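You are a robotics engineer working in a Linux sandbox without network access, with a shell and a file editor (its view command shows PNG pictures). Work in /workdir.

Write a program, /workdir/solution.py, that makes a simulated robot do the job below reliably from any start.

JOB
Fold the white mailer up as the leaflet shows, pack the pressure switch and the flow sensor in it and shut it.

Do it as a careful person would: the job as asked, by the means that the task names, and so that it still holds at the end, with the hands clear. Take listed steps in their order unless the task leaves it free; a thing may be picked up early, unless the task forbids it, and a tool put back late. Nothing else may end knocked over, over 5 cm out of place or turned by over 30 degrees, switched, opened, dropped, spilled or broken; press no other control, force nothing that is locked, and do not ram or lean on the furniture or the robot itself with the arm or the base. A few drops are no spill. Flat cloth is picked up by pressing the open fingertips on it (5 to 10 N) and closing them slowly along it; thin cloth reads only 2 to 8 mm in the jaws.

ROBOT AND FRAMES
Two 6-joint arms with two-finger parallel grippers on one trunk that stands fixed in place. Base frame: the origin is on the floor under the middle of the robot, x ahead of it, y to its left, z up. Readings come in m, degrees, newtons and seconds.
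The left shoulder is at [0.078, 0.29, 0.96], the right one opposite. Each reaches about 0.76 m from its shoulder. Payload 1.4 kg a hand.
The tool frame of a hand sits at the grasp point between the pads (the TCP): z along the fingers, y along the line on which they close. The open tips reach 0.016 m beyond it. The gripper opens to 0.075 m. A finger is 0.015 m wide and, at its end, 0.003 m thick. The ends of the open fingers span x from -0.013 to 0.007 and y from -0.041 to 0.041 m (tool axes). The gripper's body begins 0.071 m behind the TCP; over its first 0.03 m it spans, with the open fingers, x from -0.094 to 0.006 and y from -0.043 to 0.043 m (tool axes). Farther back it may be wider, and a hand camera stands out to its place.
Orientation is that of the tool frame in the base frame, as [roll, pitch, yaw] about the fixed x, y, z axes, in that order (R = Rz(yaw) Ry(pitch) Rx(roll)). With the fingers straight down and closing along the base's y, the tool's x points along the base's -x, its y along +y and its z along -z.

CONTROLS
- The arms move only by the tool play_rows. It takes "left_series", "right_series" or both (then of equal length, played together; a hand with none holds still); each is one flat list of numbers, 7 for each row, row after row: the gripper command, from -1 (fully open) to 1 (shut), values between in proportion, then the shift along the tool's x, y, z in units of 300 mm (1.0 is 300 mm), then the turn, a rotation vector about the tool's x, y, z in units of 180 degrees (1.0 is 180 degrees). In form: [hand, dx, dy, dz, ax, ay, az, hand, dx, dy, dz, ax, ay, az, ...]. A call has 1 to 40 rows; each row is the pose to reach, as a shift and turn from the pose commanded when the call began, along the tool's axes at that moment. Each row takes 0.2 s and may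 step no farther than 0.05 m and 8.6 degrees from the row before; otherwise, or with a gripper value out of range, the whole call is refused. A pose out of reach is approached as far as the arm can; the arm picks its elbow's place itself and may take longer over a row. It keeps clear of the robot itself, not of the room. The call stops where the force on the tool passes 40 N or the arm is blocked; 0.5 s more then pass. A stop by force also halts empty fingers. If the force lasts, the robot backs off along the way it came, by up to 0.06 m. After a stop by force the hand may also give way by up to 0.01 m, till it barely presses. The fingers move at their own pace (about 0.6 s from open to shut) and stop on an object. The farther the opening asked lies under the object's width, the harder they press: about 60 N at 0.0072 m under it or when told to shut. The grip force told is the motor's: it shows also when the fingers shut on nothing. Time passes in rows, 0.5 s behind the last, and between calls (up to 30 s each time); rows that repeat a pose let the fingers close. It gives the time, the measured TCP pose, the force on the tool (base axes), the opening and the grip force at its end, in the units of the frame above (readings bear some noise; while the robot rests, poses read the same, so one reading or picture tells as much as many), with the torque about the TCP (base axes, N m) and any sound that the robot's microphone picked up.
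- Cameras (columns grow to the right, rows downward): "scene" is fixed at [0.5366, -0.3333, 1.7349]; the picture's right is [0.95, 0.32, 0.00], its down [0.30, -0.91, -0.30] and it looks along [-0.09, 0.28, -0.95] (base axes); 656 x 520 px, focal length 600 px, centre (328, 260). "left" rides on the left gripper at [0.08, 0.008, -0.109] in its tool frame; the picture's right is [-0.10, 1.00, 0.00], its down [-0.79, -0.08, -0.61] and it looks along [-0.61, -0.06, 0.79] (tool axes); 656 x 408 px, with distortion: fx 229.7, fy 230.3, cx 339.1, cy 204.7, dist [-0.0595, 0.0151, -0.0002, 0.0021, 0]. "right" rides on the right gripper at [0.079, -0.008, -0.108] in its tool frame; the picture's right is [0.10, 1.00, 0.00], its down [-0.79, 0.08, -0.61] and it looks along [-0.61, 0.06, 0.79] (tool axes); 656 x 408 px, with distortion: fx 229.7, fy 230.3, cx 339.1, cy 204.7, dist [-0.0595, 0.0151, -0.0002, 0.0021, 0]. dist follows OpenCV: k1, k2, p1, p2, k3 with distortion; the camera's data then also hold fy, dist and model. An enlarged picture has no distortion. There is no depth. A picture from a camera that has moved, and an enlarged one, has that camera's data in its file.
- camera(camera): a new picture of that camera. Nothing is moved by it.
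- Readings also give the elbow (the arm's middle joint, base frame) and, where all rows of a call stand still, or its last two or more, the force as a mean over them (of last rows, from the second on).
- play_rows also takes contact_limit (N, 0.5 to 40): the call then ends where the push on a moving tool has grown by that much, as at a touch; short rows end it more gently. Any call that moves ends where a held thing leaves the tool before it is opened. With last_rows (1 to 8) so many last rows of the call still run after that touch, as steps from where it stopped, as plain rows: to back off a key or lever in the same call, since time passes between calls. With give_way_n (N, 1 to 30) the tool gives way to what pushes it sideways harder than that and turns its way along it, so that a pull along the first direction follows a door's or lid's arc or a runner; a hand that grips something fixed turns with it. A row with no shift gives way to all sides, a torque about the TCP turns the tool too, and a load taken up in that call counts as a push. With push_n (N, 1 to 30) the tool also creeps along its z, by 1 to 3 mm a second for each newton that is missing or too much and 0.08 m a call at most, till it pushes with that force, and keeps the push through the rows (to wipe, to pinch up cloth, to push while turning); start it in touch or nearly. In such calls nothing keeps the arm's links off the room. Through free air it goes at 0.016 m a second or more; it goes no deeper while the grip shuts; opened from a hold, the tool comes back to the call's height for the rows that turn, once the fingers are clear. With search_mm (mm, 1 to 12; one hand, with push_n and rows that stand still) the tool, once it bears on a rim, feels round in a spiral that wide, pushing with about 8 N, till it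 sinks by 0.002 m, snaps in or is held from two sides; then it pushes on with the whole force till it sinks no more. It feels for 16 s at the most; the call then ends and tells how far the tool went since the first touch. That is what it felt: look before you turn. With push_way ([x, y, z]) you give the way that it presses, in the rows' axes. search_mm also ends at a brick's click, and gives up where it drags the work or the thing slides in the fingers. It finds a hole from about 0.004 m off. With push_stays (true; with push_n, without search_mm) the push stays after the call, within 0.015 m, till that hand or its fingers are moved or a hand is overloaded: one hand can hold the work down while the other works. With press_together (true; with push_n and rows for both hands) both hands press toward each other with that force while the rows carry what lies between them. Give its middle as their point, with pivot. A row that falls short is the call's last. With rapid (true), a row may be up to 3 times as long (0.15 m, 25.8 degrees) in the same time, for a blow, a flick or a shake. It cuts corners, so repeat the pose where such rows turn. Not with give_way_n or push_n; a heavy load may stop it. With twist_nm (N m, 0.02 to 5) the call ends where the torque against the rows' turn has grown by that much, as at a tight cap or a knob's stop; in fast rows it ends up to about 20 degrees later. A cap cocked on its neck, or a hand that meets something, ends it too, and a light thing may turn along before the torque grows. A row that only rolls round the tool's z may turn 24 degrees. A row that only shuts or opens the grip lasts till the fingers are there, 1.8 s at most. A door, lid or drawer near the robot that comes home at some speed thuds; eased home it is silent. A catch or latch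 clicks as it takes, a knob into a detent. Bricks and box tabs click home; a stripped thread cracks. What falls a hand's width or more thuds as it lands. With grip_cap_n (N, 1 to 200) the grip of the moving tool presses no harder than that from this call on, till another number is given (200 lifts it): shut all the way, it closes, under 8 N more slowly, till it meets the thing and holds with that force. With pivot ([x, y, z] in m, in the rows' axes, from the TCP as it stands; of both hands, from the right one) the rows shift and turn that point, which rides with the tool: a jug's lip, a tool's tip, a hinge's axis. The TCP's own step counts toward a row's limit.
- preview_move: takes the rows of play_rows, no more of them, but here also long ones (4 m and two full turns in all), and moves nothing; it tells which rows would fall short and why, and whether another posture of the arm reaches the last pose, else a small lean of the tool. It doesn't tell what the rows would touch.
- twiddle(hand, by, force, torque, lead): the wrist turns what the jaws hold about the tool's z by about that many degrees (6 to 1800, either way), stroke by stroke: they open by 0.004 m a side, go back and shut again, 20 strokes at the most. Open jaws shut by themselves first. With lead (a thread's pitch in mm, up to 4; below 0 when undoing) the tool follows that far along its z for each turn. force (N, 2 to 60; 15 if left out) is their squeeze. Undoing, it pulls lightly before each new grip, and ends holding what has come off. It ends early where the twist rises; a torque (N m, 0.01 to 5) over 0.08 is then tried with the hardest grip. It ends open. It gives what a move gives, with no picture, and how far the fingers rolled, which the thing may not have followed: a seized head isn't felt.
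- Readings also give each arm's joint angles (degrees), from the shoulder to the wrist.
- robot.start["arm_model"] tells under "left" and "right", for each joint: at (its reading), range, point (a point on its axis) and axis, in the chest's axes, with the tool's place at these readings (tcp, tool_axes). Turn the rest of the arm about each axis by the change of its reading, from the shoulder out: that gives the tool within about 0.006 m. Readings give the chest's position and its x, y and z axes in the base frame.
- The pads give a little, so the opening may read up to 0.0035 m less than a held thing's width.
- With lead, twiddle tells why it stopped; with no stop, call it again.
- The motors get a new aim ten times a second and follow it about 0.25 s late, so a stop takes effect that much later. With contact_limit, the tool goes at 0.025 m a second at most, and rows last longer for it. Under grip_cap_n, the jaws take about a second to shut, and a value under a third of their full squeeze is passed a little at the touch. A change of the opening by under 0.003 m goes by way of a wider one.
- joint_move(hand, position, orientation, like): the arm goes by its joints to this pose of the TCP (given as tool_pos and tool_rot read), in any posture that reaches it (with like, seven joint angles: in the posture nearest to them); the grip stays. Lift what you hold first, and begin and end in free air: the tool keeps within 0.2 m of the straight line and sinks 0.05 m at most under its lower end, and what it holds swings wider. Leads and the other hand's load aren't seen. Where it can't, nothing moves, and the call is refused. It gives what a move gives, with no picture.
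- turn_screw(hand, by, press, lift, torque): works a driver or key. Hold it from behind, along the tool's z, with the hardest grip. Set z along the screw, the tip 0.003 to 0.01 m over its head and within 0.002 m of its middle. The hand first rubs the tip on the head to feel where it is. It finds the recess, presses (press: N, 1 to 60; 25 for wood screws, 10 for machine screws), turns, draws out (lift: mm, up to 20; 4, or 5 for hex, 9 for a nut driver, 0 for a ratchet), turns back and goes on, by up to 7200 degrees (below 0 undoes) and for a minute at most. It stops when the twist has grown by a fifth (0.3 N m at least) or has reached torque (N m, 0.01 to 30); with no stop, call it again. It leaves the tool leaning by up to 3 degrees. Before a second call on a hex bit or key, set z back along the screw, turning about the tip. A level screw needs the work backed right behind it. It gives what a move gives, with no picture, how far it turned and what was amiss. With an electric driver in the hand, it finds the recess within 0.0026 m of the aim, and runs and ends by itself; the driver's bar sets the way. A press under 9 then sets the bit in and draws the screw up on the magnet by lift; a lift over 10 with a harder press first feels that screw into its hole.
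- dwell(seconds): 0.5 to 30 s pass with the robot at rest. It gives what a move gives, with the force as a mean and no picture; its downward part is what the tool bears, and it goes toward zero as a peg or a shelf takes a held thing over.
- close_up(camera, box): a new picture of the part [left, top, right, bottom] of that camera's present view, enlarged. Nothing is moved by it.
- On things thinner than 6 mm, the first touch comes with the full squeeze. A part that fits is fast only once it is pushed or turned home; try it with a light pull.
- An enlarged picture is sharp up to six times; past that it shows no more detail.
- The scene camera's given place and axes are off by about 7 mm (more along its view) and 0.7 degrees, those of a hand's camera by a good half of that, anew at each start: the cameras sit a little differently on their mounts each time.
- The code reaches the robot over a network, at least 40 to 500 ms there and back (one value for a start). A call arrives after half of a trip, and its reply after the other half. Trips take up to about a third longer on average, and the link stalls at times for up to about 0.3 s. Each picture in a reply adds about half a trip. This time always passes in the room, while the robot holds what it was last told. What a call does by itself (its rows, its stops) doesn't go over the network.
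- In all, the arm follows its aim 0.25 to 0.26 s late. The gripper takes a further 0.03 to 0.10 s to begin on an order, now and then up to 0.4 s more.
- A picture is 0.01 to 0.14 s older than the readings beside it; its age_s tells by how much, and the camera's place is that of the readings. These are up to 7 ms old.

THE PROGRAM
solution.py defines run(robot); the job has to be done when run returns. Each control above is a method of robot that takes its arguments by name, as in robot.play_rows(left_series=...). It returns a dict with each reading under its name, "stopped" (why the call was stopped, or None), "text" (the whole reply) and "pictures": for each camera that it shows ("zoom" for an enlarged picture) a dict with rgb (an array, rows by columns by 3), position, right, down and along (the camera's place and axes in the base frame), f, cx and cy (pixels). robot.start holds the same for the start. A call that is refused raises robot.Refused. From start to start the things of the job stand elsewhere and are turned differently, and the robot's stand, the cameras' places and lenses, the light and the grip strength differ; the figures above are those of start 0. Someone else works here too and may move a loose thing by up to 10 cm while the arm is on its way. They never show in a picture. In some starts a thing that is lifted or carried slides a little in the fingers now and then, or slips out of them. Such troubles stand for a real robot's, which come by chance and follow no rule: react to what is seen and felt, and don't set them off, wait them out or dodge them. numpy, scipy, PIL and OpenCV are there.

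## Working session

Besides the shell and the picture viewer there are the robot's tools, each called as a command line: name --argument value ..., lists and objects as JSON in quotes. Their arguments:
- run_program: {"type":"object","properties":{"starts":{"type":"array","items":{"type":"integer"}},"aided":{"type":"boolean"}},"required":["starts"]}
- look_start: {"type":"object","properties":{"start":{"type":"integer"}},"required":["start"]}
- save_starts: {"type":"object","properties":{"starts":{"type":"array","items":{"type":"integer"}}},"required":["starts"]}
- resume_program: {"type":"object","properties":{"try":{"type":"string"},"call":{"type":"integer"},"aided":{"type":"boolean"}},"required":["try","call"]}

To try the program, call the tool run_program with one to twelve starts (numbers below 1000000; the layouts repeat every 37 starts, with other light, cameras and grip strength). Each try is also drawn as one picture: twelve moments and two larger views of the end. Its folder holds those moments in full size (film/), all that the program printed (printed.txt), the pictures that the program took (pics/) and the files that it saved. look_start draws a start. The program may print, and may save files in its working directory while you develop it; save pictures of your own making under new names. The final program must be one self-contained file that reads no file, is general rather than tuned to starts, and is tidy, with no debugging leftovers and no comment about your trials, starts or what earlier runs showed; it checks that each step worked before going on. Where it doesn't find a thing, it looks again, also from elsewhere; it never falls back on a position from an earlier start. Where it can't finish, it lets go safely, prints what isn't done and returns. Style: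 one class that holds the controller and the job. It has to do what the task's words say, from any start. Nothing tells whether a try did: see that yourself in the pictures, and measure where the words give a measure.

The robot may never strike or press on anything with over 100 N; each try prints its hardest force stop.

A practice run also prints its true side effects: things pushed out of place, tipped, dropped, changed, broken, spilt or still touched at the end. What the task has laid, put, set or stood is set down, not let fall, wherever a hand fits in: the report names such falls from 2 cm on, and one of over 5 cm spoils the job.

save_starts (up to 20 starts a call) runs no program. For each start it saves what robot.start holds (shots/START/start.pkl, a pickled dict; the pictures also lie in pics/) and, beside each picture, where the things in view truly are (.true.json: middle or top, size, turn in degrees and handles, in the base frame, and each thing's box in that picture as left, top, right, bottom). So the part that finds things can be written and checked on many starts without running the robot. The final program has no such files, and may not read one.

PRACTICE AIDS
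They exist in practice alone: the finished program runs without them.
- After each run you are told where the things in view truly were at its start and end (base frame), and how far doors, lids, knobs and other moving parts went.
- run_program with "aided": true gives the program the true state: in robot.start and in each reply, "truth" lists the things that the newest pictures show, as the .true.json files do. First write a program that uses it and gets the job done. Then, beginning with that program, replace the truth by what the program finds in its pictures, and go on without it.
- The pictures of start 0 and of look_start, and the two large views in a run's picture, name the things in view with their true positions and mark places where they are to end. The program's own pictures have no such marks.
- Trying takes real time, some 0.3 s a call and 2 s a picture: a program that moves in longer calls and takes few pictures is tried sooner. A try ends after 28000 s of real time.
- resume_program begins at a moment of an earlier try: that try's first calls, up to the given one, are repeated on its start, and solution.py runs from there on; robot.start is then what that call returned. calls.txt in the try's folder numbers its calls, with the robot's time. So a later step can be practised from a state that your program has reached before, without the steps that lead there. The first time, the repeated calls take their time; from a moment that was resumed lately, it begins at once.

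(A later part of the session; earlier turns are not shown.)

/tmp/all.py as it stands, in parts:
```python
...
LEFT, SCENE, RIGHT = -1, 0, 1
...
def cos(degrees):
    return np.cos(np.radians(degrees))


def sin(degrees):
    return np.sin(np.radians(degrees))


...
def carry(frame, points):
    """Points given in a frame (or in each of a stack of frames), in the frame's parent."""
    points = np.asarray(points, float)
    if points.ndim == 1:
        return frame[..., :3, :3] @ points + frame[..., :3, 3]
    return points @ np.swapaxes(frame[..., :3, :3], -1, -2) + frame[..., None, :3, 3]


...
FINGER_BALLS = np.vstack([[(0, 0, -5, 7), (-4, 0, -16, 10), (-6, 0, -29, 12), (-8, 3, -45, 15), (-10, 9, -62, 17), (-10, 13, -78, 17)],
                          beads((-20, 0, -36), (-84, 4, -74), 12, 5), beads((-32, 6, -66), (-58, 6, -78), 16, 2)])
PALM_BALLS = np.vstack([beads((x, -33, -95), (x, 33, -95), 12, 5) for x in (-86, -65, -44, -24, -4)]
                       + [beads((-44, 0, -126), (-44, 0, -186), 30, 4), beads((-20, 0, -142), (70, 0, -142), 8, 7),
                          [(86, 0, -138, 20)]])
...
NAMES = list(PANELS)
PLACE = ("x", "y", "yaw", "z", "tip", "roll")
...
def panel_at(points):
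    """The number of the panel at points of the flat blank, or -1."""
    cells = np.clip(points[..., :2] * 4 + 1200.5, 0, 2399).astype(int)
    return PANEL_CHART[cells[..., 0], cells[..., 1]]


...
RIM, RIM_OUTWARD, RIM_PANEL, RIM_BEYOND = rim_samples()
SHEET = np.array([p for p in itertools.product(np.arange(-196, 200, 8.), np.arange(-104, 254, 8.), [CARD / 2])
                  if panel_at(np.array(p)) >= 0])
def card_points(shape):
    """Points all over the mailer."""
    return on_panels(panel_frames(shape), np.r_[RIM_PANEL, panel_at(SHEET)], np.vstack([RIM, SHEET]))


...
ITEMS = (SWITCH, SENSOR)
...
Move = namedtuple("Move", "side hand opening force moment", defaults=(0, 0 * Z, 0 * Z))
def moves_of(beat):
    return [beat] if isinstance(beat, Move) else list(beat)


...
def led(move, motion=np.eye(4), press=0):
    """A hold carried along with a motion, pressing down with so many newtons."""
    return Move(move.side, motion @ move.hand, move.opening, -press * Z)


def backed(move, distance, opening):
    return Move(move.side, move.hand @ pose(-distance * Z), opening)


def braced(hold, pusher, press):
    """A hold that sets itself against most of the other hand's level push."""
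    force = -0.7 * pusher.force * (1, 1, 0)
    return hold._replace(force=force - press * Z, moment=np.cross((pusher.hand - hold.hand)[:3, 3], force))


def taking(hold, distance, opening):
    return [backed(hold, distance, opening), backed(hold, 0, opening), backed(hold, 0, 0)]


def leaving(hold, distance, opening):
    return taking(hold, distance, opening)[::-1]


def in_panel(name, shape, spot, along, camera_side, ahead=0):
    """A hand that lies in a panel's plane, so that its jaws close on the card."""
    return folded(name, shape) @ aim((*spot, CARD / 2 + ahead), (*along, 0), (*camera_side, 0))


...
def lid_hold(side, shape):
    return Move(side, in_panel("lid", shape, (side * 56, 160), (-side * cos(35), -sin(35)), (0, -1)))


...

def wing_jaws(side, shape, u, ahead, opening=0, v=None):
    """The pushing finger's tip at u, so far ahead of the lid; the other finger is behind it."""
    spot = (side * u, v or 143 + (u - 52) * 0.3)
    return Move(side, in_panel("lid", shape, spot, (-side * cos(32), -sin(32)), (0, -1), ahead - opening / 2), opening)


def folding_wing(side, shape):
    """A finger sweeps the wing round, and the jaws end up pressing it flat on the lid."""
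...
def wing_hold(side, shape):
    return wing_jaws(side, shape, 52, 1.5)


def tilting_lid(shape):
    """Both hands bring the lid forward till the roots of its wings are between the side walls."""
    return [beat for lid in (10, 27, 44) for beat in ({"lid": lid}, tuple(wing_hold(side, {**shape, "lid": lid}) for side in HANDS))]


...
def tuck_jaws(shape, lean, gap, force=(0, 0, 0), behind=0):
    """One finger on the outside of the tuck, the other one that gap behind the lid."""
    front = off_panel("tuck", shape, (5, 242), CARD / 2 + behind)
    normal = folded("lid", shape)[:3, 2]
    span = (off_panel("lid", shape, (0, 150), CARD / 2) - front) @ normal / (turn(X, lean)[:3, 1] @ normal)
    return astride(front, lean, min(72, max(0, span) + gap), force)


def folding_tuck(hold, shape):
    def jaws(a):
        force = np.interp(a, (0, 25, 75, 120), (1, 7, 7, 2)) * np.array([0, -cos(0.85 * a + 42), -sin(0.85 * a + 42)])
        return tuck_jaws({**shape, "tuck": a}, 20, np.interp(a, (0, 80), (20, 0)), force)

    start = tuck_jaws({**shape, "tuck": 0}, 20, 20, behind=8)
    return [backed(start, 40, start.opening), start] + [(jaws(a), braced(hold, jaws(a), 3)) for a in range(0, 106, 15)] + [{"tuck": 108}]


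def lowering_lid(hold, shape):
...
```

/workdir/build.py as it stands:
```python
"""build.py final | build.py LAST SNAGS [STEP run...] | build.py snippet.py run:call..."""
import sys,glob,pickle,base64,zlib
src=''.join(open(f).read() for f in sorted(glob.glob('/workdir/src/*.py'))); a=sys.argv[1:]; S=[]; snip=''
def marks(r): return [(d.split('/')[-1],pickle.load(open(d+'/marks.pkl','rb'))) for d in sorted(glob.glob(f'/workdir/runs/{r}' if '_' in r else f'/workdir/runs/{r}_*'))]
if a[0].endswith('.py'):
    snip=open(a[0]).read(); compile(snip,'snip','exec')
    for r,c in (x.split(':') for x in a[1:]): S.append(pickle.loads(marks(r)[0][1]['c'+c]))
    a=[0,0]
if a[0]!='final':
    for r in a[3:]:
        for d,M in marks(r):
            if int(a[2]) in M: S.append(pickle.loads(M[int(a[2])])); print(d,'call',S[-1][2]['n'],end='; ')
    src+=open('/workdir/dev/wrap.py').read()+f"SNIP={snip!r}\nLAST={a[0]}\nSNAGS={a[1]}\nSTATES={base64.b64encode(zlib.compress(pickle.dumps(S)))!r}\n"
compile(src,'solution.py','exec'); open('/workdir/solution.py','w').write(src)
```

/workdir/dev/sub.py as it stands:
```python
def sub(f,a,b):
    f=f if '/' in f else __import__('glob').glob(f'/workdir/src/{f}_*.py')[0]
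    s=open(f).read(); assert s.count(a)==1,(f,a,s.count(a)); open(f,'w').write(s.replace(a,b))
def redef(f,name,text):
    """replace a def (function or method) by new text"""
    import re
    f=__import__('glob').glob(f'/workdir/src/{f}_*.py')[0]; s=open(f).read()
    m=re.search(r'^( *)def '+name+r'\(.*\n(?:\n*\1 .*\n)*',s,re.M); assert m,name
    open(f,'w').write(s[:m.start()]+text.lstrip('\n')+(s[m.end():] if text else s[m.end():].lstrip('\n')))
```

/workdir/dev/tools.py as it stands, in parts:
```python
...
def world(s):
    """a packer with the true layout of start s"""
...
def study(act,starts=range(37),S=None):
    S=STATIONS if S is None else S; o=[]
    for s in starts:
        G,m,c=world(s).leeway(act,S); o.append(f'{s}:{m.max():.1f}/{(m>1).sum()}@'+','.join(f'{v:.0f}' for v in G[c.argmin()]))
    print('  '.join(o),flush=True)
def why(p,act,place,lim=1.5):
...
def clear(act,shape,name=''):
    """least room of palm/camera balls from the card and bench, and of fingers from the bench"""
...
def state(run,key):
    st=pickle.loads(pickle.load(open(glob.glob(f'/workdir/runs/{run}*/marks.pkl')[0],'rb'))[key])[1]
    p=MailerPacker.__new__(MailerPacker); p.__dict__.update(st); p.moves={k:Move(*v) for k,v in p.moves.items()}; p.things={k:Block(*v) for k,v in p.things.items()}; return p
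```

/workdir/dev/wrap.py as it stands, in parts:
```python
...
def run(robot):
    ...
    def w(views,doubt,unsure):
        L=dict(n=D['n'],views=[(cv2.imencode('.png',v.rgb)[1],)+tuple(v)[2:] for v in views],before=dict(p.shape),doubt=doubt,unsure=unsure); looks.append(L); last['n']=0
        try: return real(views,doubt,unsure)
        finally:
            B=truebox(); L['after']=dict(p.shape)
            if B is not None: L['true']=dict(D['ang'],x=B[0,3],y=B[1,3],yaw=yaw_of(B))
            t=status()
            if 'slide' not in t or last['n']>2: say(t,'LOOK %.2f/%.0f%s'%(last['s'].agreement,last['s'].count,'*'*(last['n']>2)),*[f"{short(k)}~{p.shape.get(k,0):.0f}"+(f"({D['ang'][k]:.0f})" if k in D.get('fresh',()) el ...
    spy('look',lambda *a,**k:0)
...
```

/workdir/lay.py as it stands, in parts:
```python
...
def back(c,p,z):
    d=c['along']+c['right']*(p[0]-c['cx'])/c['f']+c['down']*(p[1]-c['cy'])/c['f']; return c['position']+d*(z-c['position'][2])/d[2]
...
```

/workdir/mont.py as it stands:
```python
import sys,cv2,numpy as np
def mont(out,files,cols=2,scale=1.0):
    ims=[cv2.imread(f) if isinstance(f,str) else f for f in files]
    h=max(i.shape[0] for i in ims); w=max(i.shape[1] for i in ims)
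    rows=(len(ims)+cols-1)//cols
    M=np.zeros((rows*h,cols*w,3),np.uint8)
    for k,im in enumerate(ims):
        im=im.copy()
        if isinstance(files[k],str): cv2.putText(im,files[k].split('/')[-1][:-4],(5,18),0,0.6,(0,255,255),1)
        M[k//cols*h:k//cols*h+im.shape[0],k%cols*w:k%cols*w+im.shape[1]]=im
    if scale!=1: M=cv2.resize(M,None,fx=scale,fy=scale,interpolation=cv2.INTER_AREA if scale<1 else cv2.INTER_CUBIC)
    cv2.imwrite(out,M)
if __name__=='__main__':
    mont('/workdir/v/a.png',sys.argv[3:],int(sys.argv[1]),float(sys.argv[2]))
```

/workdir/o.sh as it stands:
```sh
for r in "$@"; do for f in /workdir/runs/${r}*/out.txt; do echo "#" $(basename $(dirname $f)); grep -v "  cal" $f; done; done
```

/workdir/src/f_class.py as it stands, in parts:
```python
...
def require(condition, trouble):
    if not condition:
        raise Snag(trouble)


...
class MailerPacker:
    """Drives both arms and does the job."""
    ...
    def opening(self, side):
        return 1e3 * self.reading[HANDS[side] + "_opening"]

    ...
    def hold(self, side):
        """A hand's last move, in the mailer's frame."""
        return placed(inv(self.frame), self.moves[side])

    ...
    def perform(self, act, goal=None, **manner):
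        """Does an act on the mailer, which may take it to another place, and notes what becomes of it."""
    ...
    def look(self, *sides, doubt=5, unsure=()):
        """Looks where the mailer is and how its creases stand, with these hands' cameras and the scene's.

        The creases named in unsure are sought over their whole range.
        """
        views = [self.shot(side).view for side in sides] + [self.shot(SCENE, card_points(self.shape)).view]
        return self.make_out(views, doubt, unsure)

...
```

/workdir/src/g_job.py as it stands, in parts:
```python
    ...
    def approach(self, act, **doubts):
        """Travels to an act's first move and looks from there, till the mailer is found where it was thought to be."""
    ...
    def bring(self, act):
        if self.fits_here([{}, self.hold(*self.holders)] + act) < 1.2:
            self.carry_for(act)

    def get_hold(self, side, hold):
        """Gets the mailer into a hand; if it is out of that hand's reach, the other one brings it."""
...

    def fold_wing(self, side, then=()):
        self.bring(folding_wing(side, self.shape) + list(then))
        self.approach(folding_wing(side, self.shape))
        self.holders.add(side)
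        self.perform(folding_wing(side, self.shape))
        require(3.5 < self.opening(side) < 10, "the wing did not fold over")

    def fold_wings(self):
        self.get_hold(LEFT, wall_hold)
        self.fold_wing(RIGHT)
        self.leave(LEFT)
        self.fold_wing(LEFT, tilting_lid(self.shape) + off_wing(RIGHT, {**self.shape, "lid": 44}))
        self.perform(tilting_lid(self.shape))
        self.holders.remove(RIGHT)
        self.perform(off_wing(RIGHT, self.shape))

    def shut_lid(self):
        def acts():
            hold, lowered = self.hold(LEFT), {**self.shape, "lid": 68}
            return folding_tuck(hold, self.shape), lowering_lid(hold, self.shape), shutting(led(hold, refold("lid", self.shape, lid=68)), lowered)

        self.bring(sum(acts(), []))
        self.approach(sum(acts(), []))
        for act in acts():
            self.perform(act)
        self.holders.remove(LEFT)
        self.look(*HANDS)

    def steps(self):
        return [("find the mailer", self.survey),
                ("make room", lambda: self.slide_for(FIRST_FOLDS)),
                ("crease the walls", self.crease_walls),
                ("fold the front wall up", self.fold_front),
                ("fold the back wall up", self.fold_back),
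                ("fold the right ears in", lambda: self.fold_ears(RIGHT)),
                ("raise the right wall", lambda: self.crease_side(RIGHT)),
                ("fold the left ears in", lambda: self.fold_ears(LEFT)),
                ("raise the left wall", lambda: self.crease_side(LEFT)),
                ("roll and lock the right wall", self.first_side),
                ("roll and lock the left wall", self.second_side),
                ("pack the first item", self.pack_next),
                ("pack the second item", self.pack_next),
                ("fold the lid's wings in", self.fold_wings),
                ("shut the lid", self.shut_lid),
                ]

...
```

resume_program --try "094_start3" --call 223 --aided true

```text
start 3: the program ran to its end; ended at 575 s after 37 calls; force stops 0; side effects: mailer left side is still touched; mailer left inner is still touched; mailer right dust is still touched; picture: runs/099_start3/film.png
truly, at the start (base frame, m): white mailer middle [0.473, -0.019, 0.741], turned 45.0 degrees; pressure switch middle [0.598, -0.169, 0.754], turned 173.0 degrees; white mailer inside top [0.47, -0.017, 0.743], turned 45.0 degrees; flow sensor middle [0.579, -0.257, 0.754], turned 163.0 degrees; mailer leaflet middle [0.592, 0.355, 0.873], turned -39.0 degrees; white mailer right lid wing middle [0.426, 0.156, 0.741], turned to 0.0 degrees (shut 90.0, open 0.0); white mailer tuck flap middle [0.31, 0.142, 0.741], turned to -0.0 degrees (shut 90.0, open 0.0); white mailer lid middle [0.362, 0.091, 0.741], turned to -0.0 degrees (shut 90.0, open 0.0); white mailer right back ear middle [0.49, 0.108, 0.741], turned to 0.0 degrees (shut 90.0, open 0.0)
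truly, at the end (base frame, m): white mailer middle [0.455, 0.045, 0.742], turned -97.0 degrees; pressure switch middle [0.446, 0.019, 0.754], turned 172.0 degrees; white mailer inside top [0.459, 0.045, 0.743], turned -97.0 degrees; flow sensor middle [0.462, 0.069, 0.753], turned 171.0 degrees; white mailer left inner wall middle [0.465, 0.121, 0.771], turned to 100.0 degrees (shut 90.0, open 0.0); white mailer left outer wall middle [0.466, 0.128, 0.769], turned to 90.1 degrees (shut 90.0, open 0.0); white mailer left wall top middle [0.465, 0.124, 0.797], turned to 80.4 degrees (shut 90.0, open 0.0); white mailer left front ear middle [0.436, 0.129, 0.768], turned to 89.6 degrees (shut 90.0, open 0.0); white mailer right lid wing middle [0.485, -0.051, 0.847], turned to 13.4 degrees (shut 90.0, open 0.0); white mailer left back ear middle [0.494, 0.121, 0.767], turned to 89.6 degrees (shut 90.0, open 0.0); white mailer right wall top middle [0.445, -0.034, 0.797], turned to 80.1 degrees (shut 90.0, open 0.0); white mailer lid middle [0.501, 0.039, 0.846], turned to 2.7 degrees (shut 90.0, open 0.0); white mailer right inner wall middle [0.445, -0.031, 0.771], turned to 99.0 degrees (shut 90.0, open 0.0); white mailer left lid wing middle [0.513, 0.13, 0.847], turned to 0.0 degrees (shut 90.0, open 0.0); white mailer right outer wall middle [0.444, -0.038, 0.769], turned to 89.6 degrees (shut 90.0, open 0.0); white mailer front wall middle [0.403, 0.052, 0.769], turned to 88.2 degrees (shut 90.0, open 0.0)
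truly, parts that move: white mailer right lid wing turns from 90 (shut) to 0 (open) degrees: 0 at the start, -0.1 to 13.4 on the way, 13.4 at the end; white mailer tuck flap turns from 90 (shut) to 0 (open) degrees: -0 at the start, -0 to 0.2 on the way, 0.2 at the end; white mailer lid turns from 90 (shut) to 0 (open) degrees: -0 at the start, -6.6 to 2.7 on the way, 2.7 at the end; white mailer right back ear turns from 90 (shut) to 0 (open) degrees: 0 at the start, 0 to 89.4 on the way, 89.4 at the end; white mailer left wall top turns from 90 (shut) to 0 (open) degrees: 80.9 at the start, 80.4 to 80.9 on the way, 80.4 at the end; white mailer left inner wall turns from 90 (shut) to 0 (open) degrees: 98.3 at the start, 98.3 to 100 on the way, 100 at the end; white mailer left lid wing turns from 90 (shut) to 0 (open) degrees: 0 at the start, 0 to 0 on the way, 0 at the end; white mailer front wall turns from 90 (shut) to 0 (open) degrees: 88 at the start, 88 to 88.2 on the way, 88.2 at the end
```

```bash
cd /workdir; sh o.sh 099
```

```text
# 099_start3
== 12 pack the second item 489.9
229 approach: box(0, 1, 0, 0) LOOK 0.87/566 feL~82(89) beL~85 feR~84(89) beR~86 inR~94(99)
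230 take: L(-45 -52 31)-1+0+1 o2.4 F1 box(0, 1, 1, 0)
   station 410,28,-78 5.0 from 450,2,-96
231 carry_for: L(-45 -52 31)-0+5+1 o2.4 F5 box(0, 7, 0, 1)
232 leave: L(-45 -55 106)-1-0-2 o32.4 F1 box(0, 7, 0, 0)
241 approach: box(0, -1, 1, 0) LOOK 0.86/554 feL~82 beL~85 feR~84(89) beR~86(89) topR~84(80) inR~95(99)
242 pack_next: R(26 8 80)+0-1-0 o31.2 F4
243 pack_next: R(26 3 95)+1-0-1 o40.8 F3
flow sensor [-25.   2.] -90 0.753 0
pressure switch [28. -6.] -90 0.753 0
== 13 fold the lid's wings in 534.3
248 approach: box(1, 1, 1, 0) LOOK 0.87/546 feL~82(89) beL~85 feR~84(89) beR~86 topR~85(80) inR~93(99)
249 take: L(-45 -52 31)-0-2+1 o2.4 F2 box(0, -1, 1, 0)
   station 450,28,-82 3.3 from 416,30,-78
250 carry_for: L(-45 -52 31)+0-2+1 o2.4 F5 box(1, -2, 1, 0)
251 leave: L(-45 -55 106)-0+0-2 o32.4 F3
254 approach: LOOK 0.89/678 feL~82(89) beL~85 feR~84(89) beR~86 topR~88(80) inR~94(99)
255 take: L(-80 0 32)-2+0+0 o8.6 F1 box(2, -3, 1, 0)
   station 450,40,-98 3.6 from 451,28,-82
256 carry_for: L(-80 -0 32)-0-1+0 o8.6 F2 box(3, -2, 0, 0)
259 approach: box(2, 0, 0, 0) LOOK 0.86/652 feL~82(89) beL~85(90) feR~84 beR~86 inR~94
260 fold_wing: R(52 55 93)+1+2-2 o0.0 F3 box(-3, 1, 1, 0) lid=3 wingR=13 back?
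260 <module>: L(-81 2 32)-3-1+0 o8.6 F2 R(52 55 93)+1+2-2 o0.0 F3 back? SNAG the wing did not fold over
== end t=575 cpu=12
```

```bash
cd /workdir; cat > /tmp/s.py <<'E'
exec(open('dev/tools.py').read())
p=state('099','c259')
box={k:v for k,v in p.shape.items() if k not in PLACE}; box.update(back=90,front=90,lid=-5,tuck=0)
def pinch(side,a,s,cam): return Move(side,in_panel(("wing",side),{**box,("wing",side):a},(side*92,158),(-side*cos(s),-sin(s)),(cam*side*sin(s),-cam*cos(s))))
for s,cam,top in ((40,1,100),(55,1,100),(70,1,100),(55,1,130),(70,1,130),(70,-1,100)):
  for side in (RIGHT,LEFT):
    a=[box,wing_hold(-side,box)]+taking(pinch(side,0,s,cam),75,38)+[pinch(side,a,s,cam) for a in np.linspace(0,top,7)]+leaving(pinch(side,60,s,cam),60,25)+folding_wing(side,box)[5:]
    print(s,cam,top,side,end=' '); study(a,[3,17]); 
  clear(a,box)
E
python3 /tmp/s.py; grep -o '^[0-9]* \|SNAG.*\|ARMS[^ ]*\|lack[^ ]*' /tmp/dry.txt | tr '\n' ' ' | sed 's/__init__\///g'
```

```text
40 1 100 1 3:3.6/617@370,100,-98  17:3.6/451@350,160,-86
40 1 100 -1 3:3.6/640@390,-44,-74  17:2.7/245@410,148,-78
 card 5@20 bench 72@21 fingers 93@21
55 1 100 1 3:3.6/629@370,100,-98  17:3.7/594@310,136,-90
55 1 100 -1 3:3.6/638@390,-32,-74  17:3.6/601@290,28,-86
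 card 5@20 bench 72@21 fingers 93@21
70 1 100 1 3:3.4/473@390,40,-106  17:3.8/459@300,100,-98
70 1 100 -1 3:3.6/563@370,-20,-70  17:3.7/618@280,40,-82
 card -4@11 bench 72@21 fingers 93@21
55 1 130 1 3:3.5/465@370,28,-86  17:3.5/275@300,100,-74
55 1 130 -1 3:3.5/554@390,28,-86  17:3.3/555@290,52,-94
 card -3@11 bench 72@21 fingers 93@21
70 1 130 1 3:3.4/413@400,-44,-110  17:3.7/364@280,52,-90
70 1 130 -1 3:3.6/550@370,28,-70  17:3.7/618@280,40,-82
 card -10@11 bench 72@21 fingers 93@21
70 -1 100 1 3:-9.5/0@270,-176,-30  17:-9.2/0@270,-176,-30
70 -1 100 -1 3:-7.9/0@280,280,-138  17:-6.6/0@280,304,-130
 card 5@20 bench 72@21 fingers 93@21
0  1  3  2  lack9:crease_walls/slide_for 5  4  7  6  8  9  10  12  11  13  14  15  16  17  lack7:slide_for 18  lack13:pack_next/pick 20  19  22  21  23  24  25  lack54:slide_for/slide/gather/park SNAG the right arm has no free way ['<lambda>', 'slide_for', '<lambda>', 'slide', 'gather', 'park', 'travel'] t=20 n=5 pics=6 cpu=10 
```

```bash
cd /workdir; python3 - <<'E'
exec(open('dev/sub.py').read())
redef('d','folding_wing','''
def swinging_wing(side, shape):
    """The jaws take a wing from above and swing it round its crease."""
    def pinch(angle):
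        return Move(side, in_panel(("wing", side), {**shape, ("wing", side): angle}, (side * 92, 158), (-side, -1), (side, -1)))

    begun = shape.get(("wing", side), 0)
    return (taking(pinch(begun), 75, 38) + [pinch(a) for a in (*np.linspace(begun, 125, 9), 110, 95, 80)]
            + leaving(pinch(68), 65, 25) + [{("wing", side): 66}])


def flattening_wing(side, shape, hold):
    """A finger sweeps the wing on, and the jaws end up pressing it flat on the lid."""
    def jaws(a):
        move = wing_jaws(side, shape, 72 + 30 * cos(a), 30 * sin(a) - 4 * cos(a), 30 * sin(a) + 24, np.interp(a, (90, 160), (157, 145)))
        return move._replace(force=-2 * side * (a > 80) * sin(a) * X)

    return ([wing_jaws(side, shape, 135, 45, 50, 190), wing_jaws(side, shape, 115, 28, 50, 165)]
            + [(jaws(a), braced(hold, jaws(a), 6)) for a in range(60, 161, 20)]
            + [wing_jaws(side, shape, 50, 7, 24)] + [(wing_hold(side, shape), led(hold))] * 3 + [{("wing", side): 172}])
''')
redef('g','fold_wing','''
    def fold_wing(self, side, then=()):
        def act():
            return [led(self.hold(-side), press=6)] + flattening_wing(side, self.shape, self.hold(-side))

        self.bring(swinging_wing(side, self.shape) + act() + list(then))
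        self.approach(swinging_wing(side, self.shape))
        for part in (swinging_wing(side, self.shape)[:3], swinging_wing(side, self.shape)[3:12], swinging_wing(side, self.shape)[12:]):
            self.perform(part)
        self.holders.add(side)
        for part in (act()[:4], act()[4:7], act()[7:10], act()[10:]):
            self.perform(part)
        require(3.5 < self.opening(side) < 10, "the wing did not fold over")
''')
sub('g','''        self.get_hold(LEFT, wall_hold)
''','''        self.get_hold(LEFT, lid_hold)
''')
sub('g','''        for act in acts():
            self.perform(act)
''','''        for act in acts():
            self.perform(act[:4])
            self.perform(act[4:])
''')
E
cat > x.py <<'E'
p.packed=list(ITEMS)
for i,(w,s) in list(enumerate(MailerPacker.steps(p)))[13:]:
    say('==',i,w,p.reading['time_s']); s()
E
sed -i "s/for k in NAMES if abs(p.shape/for k in NAMES if not ('ear' in k[0] and p.shape.get(('inner',k[1]),0)>70) and abs(p.shape/" dev/wrap.py
python3 build.py x.py 099:243
```

```text
(no output)
```

resume_program --try "099_start3" --call 243 --aided true

```text
start 3: the program ran to its end; ended at 641 s after 42 calls; force stops 1, the hardest at 40 N; side effects: mailer lid is still touched; mailer left dust is still touched; mailer left roll is still touched; picture: runs/100_start3/film.png
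truly, at the start (base frame, m): white mailer middle [0.473, -0.019, 0.741], turned 45.0 degrees; pressure switch middle [0.598, -0.169, 0.754], turned 173.0 degrees; white mailer inside top [0.47, -0.017, 0.743], turned 45.0 degrees; flow sensor middle [0.579, -0.257, 0.754], turned 163.0 degrees; mailer leaflet middle [0.592, 0.355, 0.873], turned -39.0 degrees; white mailer right lid wing middle [0.426, 0.156, 0.741], turned to 0.0 degrees (shut 90.0, open 0.0); white mailer tuck flap middle [0.31, 0.142, 0.741], turned to -0.0 degrees (shut 90.0, open 0.0); white mailer lid middle [0.362, 0.091, 0.741], turned to -0.0 degrees (shut 90.0, open 0.0); white mailer right back ear middle [0.49, 0.108, 0.741], turned to 0.0 degrees (shut 90.0, open 0.0)
truly, at the end (base frame, m): white mailer middle [0.428, 0.075, 0.741], turned -90.0 degrees; pressure switch middle [0.422, 0.048, 0.753], turned -180.0 degrees; white mailer inside top [0.432, 0.075, 0.743], turned -90.0 degrees; flow sensor middle [0.429, 0.1, 0.753], turned 179.0 degrees; white mailer left lid wing middle [0.428, 0.127, 0.808], turned to 169.6 degrees (shut 90.0, open 0.0); white mailer left wall top middle [0.427, 0.155, 0.796], turned to 94.9 degrees (shut 90.0, open 0.0); white mailer lid middle [0.43, 0.075, 0.811], turned to 71.9 degrees (shut 90.0, open 0.0); white mailer left outer wall middle [0.427, 0.158, 0.769], turned to 89.5 degrees (shut 90.0, open 0.0); white mailer tuck flap middle [0.36, 0.074, 0.832], turned to 0.8 degrees (shut 90.0, open 0.0); white mailer right lid wing middle [0.425, 0.007, 0.792], turned to 103.3 degrees (shut 90.0, open 0.0); white mailer right wall top middle [0.429, -0.005, 0.797], turned to 80.3 degrees (shut 90.0, open 0.0); white mailer back wall middle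 [0.479, 0.075, 0.769], turned to 91.4 degrees (shut 90.0, open 0.0); white mailer right inner wall middle [0.429, -0.002, 0.771], turned to 98.9 degrees (shut 90.0, open 0.0); white mailer front wall middle [0.375, 0.075, 0.769], turned to 87.8 degrees (shut 90.0, open 0.0); white mailer right front ear middle [0.398, -0.005, 0.768], turned to 89.4 degrees (shut 90.0, open 0.0); white mailer right outer wall middle [0.429, -0.009, 0.769], turned to 89.6 degrees (shut 90.0, open 0.0)
truly, parts that move: white mailer right lid wing turns from 90 (shut) to 0 (open) degrees: 0 at the start, -0.1 to 172 on the way, 103.3 at the end; white mailer tuck flap turns from 90 (shut) to 0 (open) degrees: -0 at the start, -8.9 to 8.1 on the way, 0.8 at the end; white mailer lid turns from 90 (shut) to 0 (open) degrees: -0 at the start, -7.6 to 72.9 on the way, 71.9 at the end; white mailer right back ear turns from 90 (shut) to 0 (open) degrees: 0 at the start, 0 to 0 on the way, 0 at the end; white mailer left wall top turns from 90 (shut) to 0 (open) degrees: 80.9 at the start, 80.9 to 95 on the way, 94.9 at the end; white mailer left inner wall turns from 90 (shut) to 0 (open) degrees: 98.3 at the start, 84.2 to 98.3 on the way, 84.3 at the end; white mailer left lid wing turns from 90 (shut) to 0 (open) degrees: 0 at the start, 0 to 172.1 on the way, 169.6 at the end; white mailer front wall turns from 90 (shut) to 0 (open) degrees: 88 at the start, 87.8 to 88 on the way, 87.8 at the end
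```

```bash
cd /workdir; sh o.sh 100
```

```text
# 100_start3
== 13 fold the lid's wings in 534.3
247 approach: box(0, -1, 0, 0) LOOK 0.86/784 topR~85(80) inR~95
248 take: L(-56 58 110)-2-1+1 o2.2 F2 box(-1, -2, 0, 0)
   station 390,4,-82 1.7 from 418,29,-78
249 carry_for: L(-56 58 110)-1+4+1 o1.9 F3 box(-1, 5, 0, 0)
252 approach: box(1, 0, 0, 0) LOOK 0.84/721 inR~95
253 fold_wing: R(92 57 108)+1+1+0 o1.9 F2 box(1, -1, 1, 0) front?
254 fold_wing: R(61 41 110)-0-1+1 o1.9 F5 tuck=-5 wingR=125 front?
255 fold_wing: R(97 2 160)-0+2-0 o25.0 F3 tuck=-1 wingR=63 front?
256 fold_wing: L(-55 53 110)-1+2-0 o1.9 F5 R(87 58 107)+1+0-0 o49.9 F4 wingR=68 front?
257 fold_wing: L(-55 53 110)-1+2-0 o1.9 F7 R(57 54 102)-0-1-0 o50.2 F2 wingR=126 front?
258 fold_wing: L(-55 53 110)-1+2-0 o2.2 F7 R(50 60 92)-1-4+2 o24.5 F5 wingR=159 front?
259 fold_wing: L(-55 53 110)+0+3+1 o1.9 F3 R(52 54 93)-2-1+1 o5.5 F3 box(1, -2, 0, 0) wingR=172 front?
260 leave: L(-116 59 152)-2-1-2 o31.9 F3
   station 420,16,-86 2.1 from 395,6,-82
262 carry_for: R(52 54 93)-1-2+1 o5.5 F4 box(3, -2, -1, 0)
265 approach: box(0, -1, -1, 0) LOOK 0.81/709 inR~95(99)
266 fold_wing: L(-92 59 107)-2-1-0 o2.2 F3 box(-1, -1, -1, 0) front?
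267 fold_wing: L(-61 43 110)+0+1+1 o1.9 F7 box(1, 1, -2, 1) tuck=-9 wingL=126 front?
268 fold_wing: L(-97 5 162)+0+2-0 o25.0 F2 box(1, 0, -2, 0) tuck=-1 wingL=64 front?
269 fold_wing: L(-87 60 106)-1-1+2 o49.9 F1 R(47 56 93)+0-2-1 o5.5 F5 box(0, 1, -2, 0) wingL=73 front?
270 fold_wing: L(-57 55 102)+1-2+2 o49.9 F3 R(47 56 93)-0-2-1 o5.5 F6 wingL=126 front?
271 fold_wing: L(-50 62 91)+1-6+3 o23.8 F3 R(47 56 93)-0-2-1 o5.5 F6 wingL=154 front?
272 fold_wing: L(-52 55 93)+2+0+1 o5.5 F3 R(47 56 93)-1-2+1 o5.5 F4 box(0, 0, -1, 0) wingL=172 front?
273 fold_wings: L(-52 25 82)+2-3+1 o5.5 F4 R(52 25 82)-3-3+0 o5.5 F3 box(0, -1, 0, 1) lid=42 front?
274 fold_wings: R(125 -1 115)-1+1-1 o26.4 F3 box(-1, 2, 1, 1) wingR=103 front?
== 14 shut the lid 614.8
   station 430,4,-102 0.8 from 420,13,-87
276 carry_for: L(-52 25 82)+0-1+2 o5.5 F3 box(0, 3, 3, 1)
279 approach: box(3, -1, 0, 1) LOOK 0.73/385 inR~95(99) wingR~88(103)
280 shut_lid: L(-48 23 82)-1-0-0 o5.5 F5 R(5 -36 154)+1-1+0 o25.7 F9 box(2, -1, -1, 0) tuck=8
281 shut_lid: L(-48 23 82)-2+1-2 o5.8 F2 R(5 -20 106)-6+17+21 o39.4 F25 box(-2, 2, 0, 2) lid=50 tuck=1
282 shut_lid: L(-48 16 70)-11+9-3 o6.0 F9 R(5 -24 75)-11+13+23 o43.7 F28 box(-12, 15, 3, 0) lid=71
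283 shut_lid: L(-48 15 67)-14+12-2 o5.3 F8 R(5 -25 68)-12+16+29 o45.6 F30 box(-14, 18, 5, 0) topL=85 inL=94
284 shut_lid: L(-48 16 72)-7+7+4 o18.2 F5 R(5 -42 78)-14+28+15 o54.2 F16 box(-8, 12, 1, 3) lid=73 topL=95 inL=84
   ! 285 stopped stopped in row 11 (right hand): the force on the tool passed
285 <module>: L(-114 -19 71)+0+0+0 o18.7 F5 R(-39 -36 92)+0+0+0 o54.7 F14 box(-63, -23, 9, 0) wingL=170 SNAG stopped in row 11 (right hand): the force on the tool passed its limit at 40 N (the readings are from after the stop); the commanded pose is now the measured one
== end t=641 cpu=9
```

```bash
cd /workdir; ls runs/100_start3/film; tail -12 runs/100_start3/calls.txt; ls exp | tail -30 | tr '\n' ' '; grep -l -i tuck exp/* | tr '\n' ' '
```

```text
00_485s.png
01_512s.png
02_512s.png
03_542s.png
04_542s.png
05_571s.png
06_571s.png
07_605s.png
08_605s.png
09_638s.png
10_638s.png
11_641s.png
274 614.8 s play_rows
275 621.9 s play_rows
276 623.8 s play_rows
277 627.5 s play_rows
278 627.8 s camera
279 628.1 s close_up
280 630.6 s play_rows
281 632.5 s play_rows
282 634.1 s play_rows
283 635.5 s play_rows
284 638.0 s play_rows
285 640.8 s play_rows
a_geo_old.py box0.py e1.py e10.py e11.py e12.py e13.py e14.py e15.py e16.py e17.py e18.py e19.py e2.py e20.py e21.py e22_lidclose.py e3.py e4.py e5.py e6.py e7.py e8.py e9.py lib0.py lib1.py vis0.py exp/a_geo_old.py exp/box0.py exp/e20.py exp/lib1.py 
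```

```bash
cd /workdir; cat exp/e22_lidclose.py | cut -c1-260; ls runs/100_start3/pics | tail -4; python3 mont.py 3 0.8 runs/100_start3/pics/*_right.png runs/100_start3/film/09_638s.png $(ls runs/100_start3/pics/*zoom.png | tail -1)
```

```text
def brace(F,at,hold,down): F=np.array(F,float); return np.r_[-F-down*Z,np.cross(np.array(at)-hold,-F)/1e3]
def job(b,L,R):
    C=lambda *a,**k:corner(b,*a,back=89,r=36,U=5,**k); G=inv(b.B)@b.goal['left']; b.setB(pose([.435,.015,.74],rot('z',-98))); G=b.B@G
    H=lambda l,d=0,n=0:b.B@about([0,52.4,56.6],'x',l-43)@inv(b.B)@G@pose([0,n/1e3,-d/1e3],np.eye(3))
    for l in (43,50,57,63,68): b.mv('lower',right=[C(l,113,20+(l-43)*.6,gap=3)+([0,3,-2],)],left=[(H(l),brace([0,3,0],[5,-35,90],[-52,20,75],2))])
    b.cam('right'); b.cam('left')
    def P(l,ln,g,r=68,F=4):
        Q=rot('x',ln); return (R(np.array([5,52.4-r*sn(l-1),58+r*c(l-1)])-Q[:,1]*g/2,Q@aim([-sn(20),0,-c(20)],[1,0,0])),g,[0,0,-F])
    b.mv('free',right=[P(69,30,44),P(69,15,50),P(69,5,55)],left=[(H(68),[0,0,0])]); b.cam('right')
    sg=np.sign(H(68)[2,1])
    b.mv('off',left=[(H(68,0,sg*5),18),H(68,10,sg*6),H(66,50,sg*7)]); b.cam('left')
    for l,F in ((78,5),(85,6),(90,8),(92,14)): b.mv('shut',right=[P(l,5,55,F=F)])
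    b.mv('up',right=[P(88,5,55,F=0),P(50,5,55,F=0)]); b.cam('right'); dwell(b,5); b.snap(SC,(0,30,80),.15)
340_right.json
340_right.png
341_zoom.json
341_zoom.png
```

View /workdir/v/a.png

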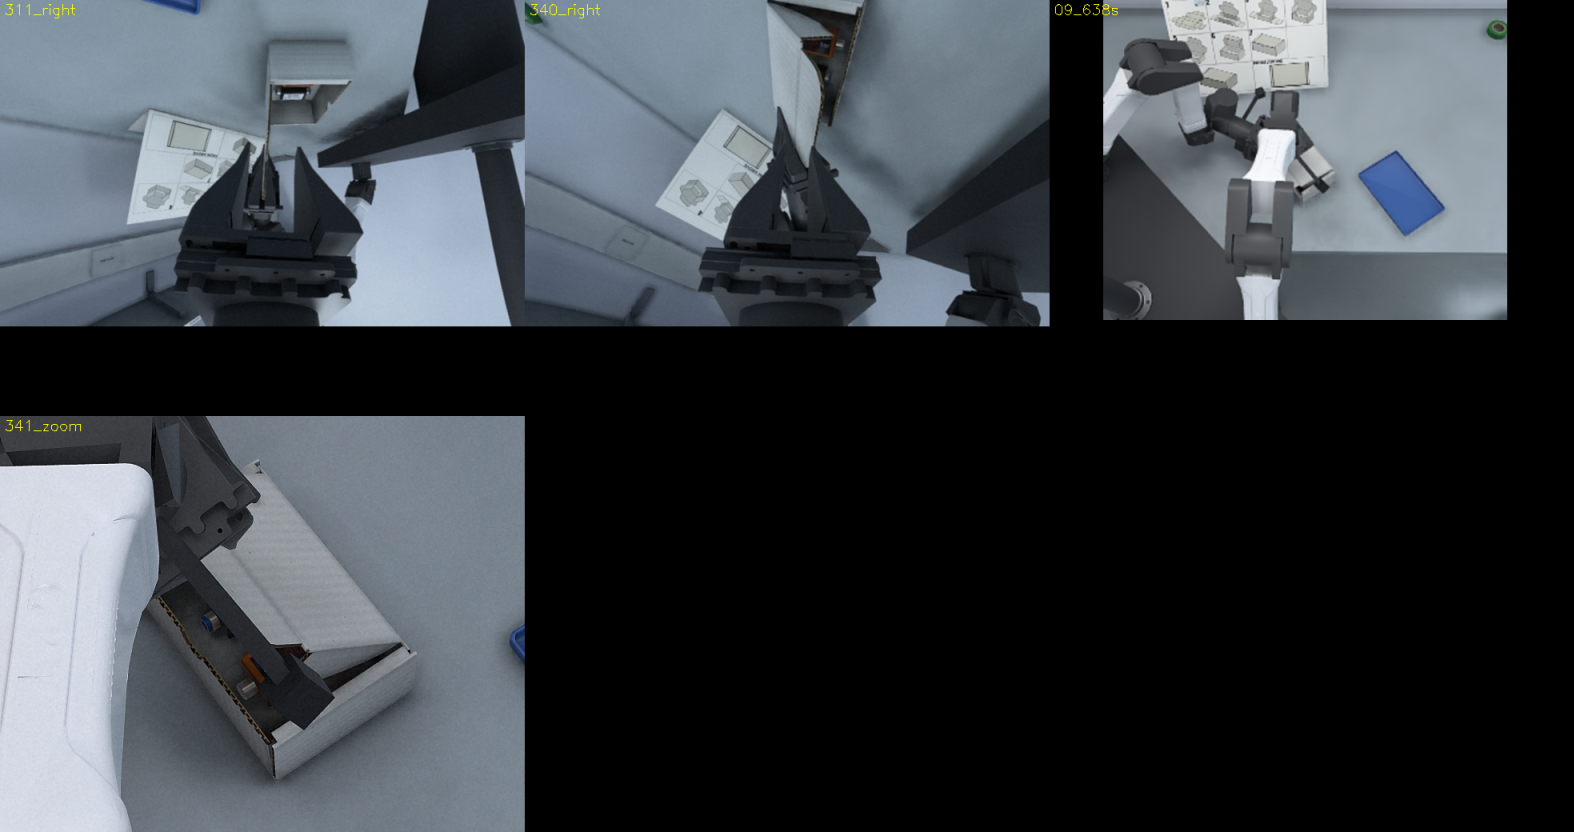

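```bash
cd /workdir; cat > /tmp/s.py <<'E'
exec(open('dev/tools.py').read())
p=state('099','c259')
box={k:v for k,v in p.shape.items() if k not in PLACE}; box.update(back=90,front=90,lid=-12,tuck=0)
def pinch(a,s,cam): return Move(RIGHT,in_panel("tuck",{**box,"tuck":a},(42,228),(-cos(s),-sin(s)),(cam*sin(s),-cam*cos(s))))
P=card_points(box); P=P[np.r_[RIM_PANEL,panel_at(SHEET)]!=NAMES.index('tuck')]; T=cKDTree(P)
for s,cam,top in itertools.product((10,25,45),(1,-1),(115,140)):
    a=[box,lid_hold(LEFT,box)]+taking(pinch(0,s,cam),75,38)+[pinch(a,s,cam) for a in np.linspace(0,top,7)]+leaving(pinch(60,s,cam),60,25)
    f=FINGER_BALLS; d=min((T.query(carry(pinch(top,s,cam).hand,f[:,:3]*(1,k,1)))[0]-f[:,3]).min() for k in (1,-1))
    print(s,cam,top,'fing %.0f'%d,end=' '); study(a,[17]); clear(a,box)
E
python3 /tmp/s.py | paste - -; grep -o '^[0-9]* \|SNAG.*\|ARMS[^ ]*\|lack[^ ]*' /tmp/dry.txt | tail -n +30| tr '\n' ' ' | sed 's/__init__\///g'
```

```text
10 1 115 fing 14 17:1.7/27@360,232,-82	 card 17@11 bench 82@11 fingers 111@1
10 1 140 fing 2 17:0.2/0@350,244,-70	 card 4@11 bench 40@11 fingers 66@11
10 -1 115 fing -2 17:-0.6/0@350,64,-74	 card 9@11 bench 86@7 fingers 90@3
10 -1 140 fing -9 17:-0.8/0@290,136,-62	 card 6@11 bench 54@11 fingers 90@3
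25 1 115 fing 15 17:0.7/0@360,244,-82	 card 22@11 bench 78@11 fingers 108@11
25 1 140 fing 2 17:-0.3/0@340,280,-82	 card -6@11 bench 30@11 fingers 59@11
25 -1 115 fing 1 17:0.5/0@280,172,-62	 card 17@11 bench 97@11 fingers 111@1
25 -1 140 fing -7 17:-1.1/0@410,136,-78	 card 7@11 bench 37@11 fingers 98@11
45 1 115 fing 16 17:-0.7/0@360,208,-94	 card 21@11 bench 76@11 fingers 105@11
45 1 140 fing 10 17:-2.6/0@340,256,-98	 card -13@11 bench 10@11 fingers 57@11
45 -1 115 fing 11 17:-1.3/0@280,208,-70	 card 24@1 bench 90@11 fingers 109@11
45 -1 140 fing 2 17:-4.1/0@340,196,-78	 card -4@11 bench 23@11 fingers 84@11
lack54:slide_for/slide/gather/park SNAG the right arm has no free way ['<lambda>', 'slide_for', '<lambda>', 'slide', 'gather', 'park', 'travel'] t=20 n=5 pics=6 cpu=10 26  27  28  29  30  31  33  SNAG a place is out of reach ['pack_next', 'pick', 'travel', 'spygo', 'go'] t=307 n=100 pics=59 cpu=31 32  34  35  36  
```

```bash
cd /workdir; python3 - <<'E'
exec(open('dev/sub.py').read())
sub('d','''def wing_jaws(''','''def swinging_tuck(shape):
    """The right hand takes the tuck from the side and turns it over, while the left one leans the lid back."""
    def pinch(lid, tuck):
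        return Move(RIGHT, in_panel("tuck", {**shape, "lid": lid, "tuck": tuck}, (40, 226), (-cos(12), -sin(12)), (0, -1)))

    begun = (shape["lid"], shape.get("tuck", 0))
    angles = (*np.linspace(begun, (-25, 128), 9), (-18, 110), (-10, 90), (-5, 70))
    return (taking(pinch(*begun), 70, 38) + [(pinch(lid, tuck), led(lid_hold(LEFT, {**shape, "lid": lid}), press=6)) for lid, tuck in angles]
            + leaving(pinch(-5, 67), 70, 30) + [{"lid": -5, "tuck": 66}])


def wing_jaws(''')
redef('d','folding_tuck','''
def folding_tuck(hold, shape):
    def jaws(a):
        force = np.interp(a, (60, 105), (1, 4)) * np.array([0, -cos(0.85 * a + 42), -sin(0.85 * a + 42)])
        return tuck_jaws({**shape, "tuck": a}, 20, np.interp(a, (50, 80), (8, 0)), force)

    start = tuck_jaws({**shape, "tuck": 50}, 20, 16, behind=6)
    return [backed(start, 40, start.opening), start] + [(jaws(a), braced(hold, jaws(a), 3)) for a in range(60, 106, 15)] + [{"tuck": 108}]
''')
sub('g','''    def fold_wing(self''','''    def fold_tuck(self):
        self.get_hold(LEFT, lid_hold)
        self.bring(swinging_tuck(self.shape))
        self.approach(swinging_tuck(self.shape))
        act = swinging_tuck(self.shape)
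        for part in (act[:3], act[3:12], act[12:]):
            self.perform(part)
        self.look(RIGHT, unsure=["tuck"])
        require(self.shape["tuck"] > 45, "the tuck did not fold over")

    def fold_wing(self''')
sub('g','''                ("fold the lid's wings in",''','''                ("fold the tuck over", self.fold_tuck),
                ("fold the lid's wings in",''')
E
cat > /tmp/s.py <<'E'
exec(open('dev/tools.py').read())
p=state('099','c259')
box={k:v for k,v in p.shape.items() if k not in PLACE}; box.update(back=90,front=90,lid=-6,tuck=0)
study([box,lid_hold(LEFT,box)]+swinging_tuck(box),[3,4,9,17,25,35]); clear(swinging_tuck(box),box)
box['tuck']=66
for a in (swinging_wing(RIGHT,box),flattening_wing(RIGHT,box,lid_hold(LEFT,box))):
    P=card_points(box); T=cKDTree(P[np.r_[RIM_PANEL,panel_at(SHEET)]==NAMES.index('tuck')]); f=FINGER_BALLS
    print([int(min((T.query(carry(m.hand,np.vstack([(f[:,:3]+m.opening/2*Y)*(1,k,1),PALM_BALLS[:,:3]])))[0]-np.r_[f[:,3],PALM_BALLS[:,3]]).min() for k in (1,-1))) for b in a if not isinstance(b,dict) for m in moves_of(b) if m.side==1])
E
python3 /tmp/s.py
```

```text
3:0.8/0@370,160,-78  4:1.4/21@330,220,-74  9:1.5/11@330,220,-74  17:1.5/21@330,220,-74  25:1.3/6@290,232,-70  35:1.3/15@340,220,-74
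 card 1@11 bench 75@11 fingers 104@11
[74, 19, 20, 20, 18, 15, 10, 4, -2, -9, -11, -11, -11, -10, -2, 2, -7, 34]
[67, 55, 27, 18, 9, 0, -7, -6, -6, -3, -3, -3]
```

```bash
cd /workdir; cat > /tmp/s.py <<'E'
exec(open('dev/tools.py').read())
p=state('099','c259')
box={k:v for k,v in p.shape.items() if k not in PLACE}; box.update(back=90,front=90,lid=-6,tuck=66)
P=card_points(box); T=cKDTree(P[np.r_[RIM_PANEL,panel_at(SHEET)]==NAMES.index('tuck')]); f=FINGER_BALLS
def tk(a): return [int(min((T.query(carry(m.hand,np.vstack([(f[:,:3]+m.opening/2*Y)*(1,k,1),PALM_BALLS[:,:3]])))[0]-np.r_[f[:,3],PALM_BALLS[:,3]]).min() for k in (1,-1))) for m in a]
def pinch(side,a,s,cam): return Move(side,in_panel(("wing",side),{**box,("wing",side):a},(side*92,146),(-side*cos(s),-sin(s)),(0,-cam)))
for s,cam,top in ((20,1,110),(30,1,110),(25,1,125)):
  for side in (RIGHT,LEFT):
    b=[pinch(side,a,s,cam) for a in np.linspace(0,top,7)]+leaving(pinch(side,60,s,cam),60,25)
    a=[box,wing_hold(-side,box)]+taking(pinch(side,0,s,cam),75,38)+b+flattening_wing(side,box,wing_hold(-side,box))+tilting_lid(box)*(side<0)
    print(s,cam,top,side,end=' '); study(a,[3,17]); 
  clear(a,box); print(tk(b))
why(world(3),[box]+swinging_tuck({**box,'tuck':0}),np.array([370,160,-78.]))
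E
python3 /tmp/s.py
```

```text
20 1 110 1 3:2.3/367@380,124,-94  17:2.4/268@390,160,-86
20 1 110 -1 3:2.3/208@420,-80,-82  17:0.0/0@340,-8,-98
 card 3@22 bench 42@3 fingers 80@33
[44, 43, 36, 26, 16, 7, 0, 24, 18, 68]
30 1 110 1 3:3.4/543@400,64,-102  17:3.4/297@370,184,-82
30 1 110 -1 3:3.3/340@420,-56,-86  17:1.5/8@420,148,-78
 card 3@22 bench 62@33 fingers 80@33
[34, 32, 25, 16, 7, -3, -7, 13, 6, 55]
25 1 125 1 3:1.5/20@410,16,-102  17:1.1/4@350,100,-90
25 1 125 -1 3:1.5/23@400,-20,-78  17:0.3/0@430,136,-78
 card -5@11 bench 56@3 fingers 80@33
[39, 37, 28, 17, 5, -2, -7, 18, 12, 62]
[370. 160. -78.] {'Rj5-': (0.6, 1), 'Rj4-': (0.5, 12), 'Lleaflet': (0.9, 12)}
```

```bash
cd /workdir; python3 - <<'E'
exec(open('dev/sub.py').read())
sub('d','(side * 92, 158), (-side, -1), (side, -1)))','(side * 92, 148), (-side * cos(30), -sin(30)), (0, -1)))')
sub('d','np.linspace(begun, 125, 9), 110, 95, 80)]','np.linspace(begun, 104, 8), 90, 75)]')
sub('d','leaving(pinch(68), 65, 25) + [{("wing", side): 66}]','leaving(pinch(56), 50, 22) + [{("wing", side): 55}]')
sub('d','wing_jaws(side, shape, 135, 45, 50, 190), wing_jaws(side, shape, 115, 28, 50, 165)','wing_jaws(side, shape, 135, 40, 40, 175), wing_jaws(side, shape, 115, 24, 46, 162)')
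sub('d','np.interp(a, (90, 160), (157, 145)))','np.interp(a, (90, 160), (153, 145)))')
sub('d','The jaws take a wing from above and swing','The jaws take a wing and swing')
sub('g','[3:12], swinging_wing(side, self.shape)[12:]','[3:11], swinging_wing(side, self.shape)[11:]')
sub('g','(act()[:4], act()[4:7], act()[7:10], act()[10:])','(act()[:7], act()[7:])')
E
python3 build.py x.py 099:243
```

```text
(no output)
```

resume_program --try "099_start3" --call 243 --aided true

```text
start 3: the program ran to its end; ended at 660 s after 52 calls; force stops 0; side effects: none; picture: runs/101_start3/film.png
truly, at the start (base frame, m): white mailer middle [0.473, -0.019, 0.741], turned 45.0 degrees; pressure switch middle [0.598, -0.169, 0.754], turned 173.0 degrees; white mailer inside top [0.47, -0.017, 0.743], turned 45.0 degrees; flow sensor middle [0.579, -0.257, 0.754], turned 163.0 degrees; mailer leaflet middle [0.592, 0.355, 0.873], turned -39.0 degrees; white mailer right lid wing middle [0.426, 0.156, 0.741], turned to 0.0 degrees (shut 90.0, open 0.0); white mailer tuck flap middle [0.31, 0.142, 0.741], turned to -0.0 degrees (shut 90.0, open 0.0); white mailer lid middle [0.362, 0.091, 0.741], turned to -0.0 degrees (shut 90.0, open 0.0); white mailer right back ear middle [0.49, 0.108, 0.741], turned to 0.0 degrees (shut 90.0, open 0.0)
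truly, at the end (base frame, m): white mailer middle [0.464, 0.052, 0.741], turned -88.0 degrees; white mailer left wall top middle [0.461, 0.132, 0.797], turned to 81.0 degrees (shut 90.0, open 0.0); white mailer lid middle [0.464, 0.052, 0.794], turned to 91.7 degrees (shut 90.0, open 0.0); white mailer left outer wall middle [0.461, 0.136, 0.769], turned to 89.5 degrees (shut 90.0, open 0.0); white mailer left inner wall middle [0.461, 0.128, 0.771], turned to 98.1 degrees (shut 90.0, open 0.0); white mailer left front ear middle [0.428, 0.131, 0.77], turned to 89.4 degrees (shut 90.0, open 0.0); white mailer tuck flap middle [0.415, 0.051, 0.768], turned to 87.5 degrees (shut 90.0, open 0.0); white mailer front wall middle [0.409, 0.05, 0.768], turned to 82.6 degrees (shut 90.0, open 0.0); white mailer right wall top middle [0.466, -0.028, 0.797], turned to 80.3 degrees (shut 90.0, open 0.0); white mailer right lid wing middle [0.467, -0.015, 0.775], turned to 103.3 degrees (shut 90.0, open 0.0); white mailer right front ear middle [0.434, -0.029, 0.77], turned to 89.4 degrees (shut 90.0, open 0.0); white mailer right inner wall middle [0.466, -0.024, 0.771], turned to 98.8 degrees (shut 90.0, open 0.0); white mailer right outer wall middle [0.466, -0.031, 0.769], turned to 89.6 degrees (shut 90.0, open 0.0); white mailer back wall middle [0.515, 0.054, 0.769], turned to 90.9 degrees (shut 90.0, open 0.0); mailer leaflet middle [0.592, 0.355, 0.873], turned -39.0 degrees; calibration tray middle [0.59, -0.214, 0.746], turned 169.0 degrees
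truly, parts that move: white mailer right lid wing turns from 90 (shut) to 0 (open) degrees: 0 at the start, -0.7 to 172 on the way, 103.3 at the end; white mailer tuck flap turns from 90 (shut) to 0 (open) degrees: -0 at the start, -0.7 to 115.5 on the way, 87.5 at the end; white mailer lid turns from 90 (shut) to 0 (open) degrees: -0 at the start, -6.7 to 91.7 on the way, 91.7 at the end; white mailer right back ear turns from 90 (shut) to 0 (open) degrees: 0 at the start, 0 to 89.4 on the way, 89.4 at the end; white mailer right wall top turns from 90 (shut) to 0 (open) degrees: 80.1 at the start, 80.1 to 80.3 on the way, 80.3 at the end; white mailer right inner wall turns from 90 (shut) to 0 (open) degrees: 99.1 at the start, 98.8 to 99.1 on the way, 98.8 at the end; white mailer right outer wall turns from 90 (shut) to 0 (open) degrees: 89.6 at the start, 89.5 to 89.6 on the way, 89.6 at the end; white mailer front wall turns from 90 (shut) to 0 (open) degrees: 88 at the start, 82.6 to 88 on the way, 82.6 at the end
```

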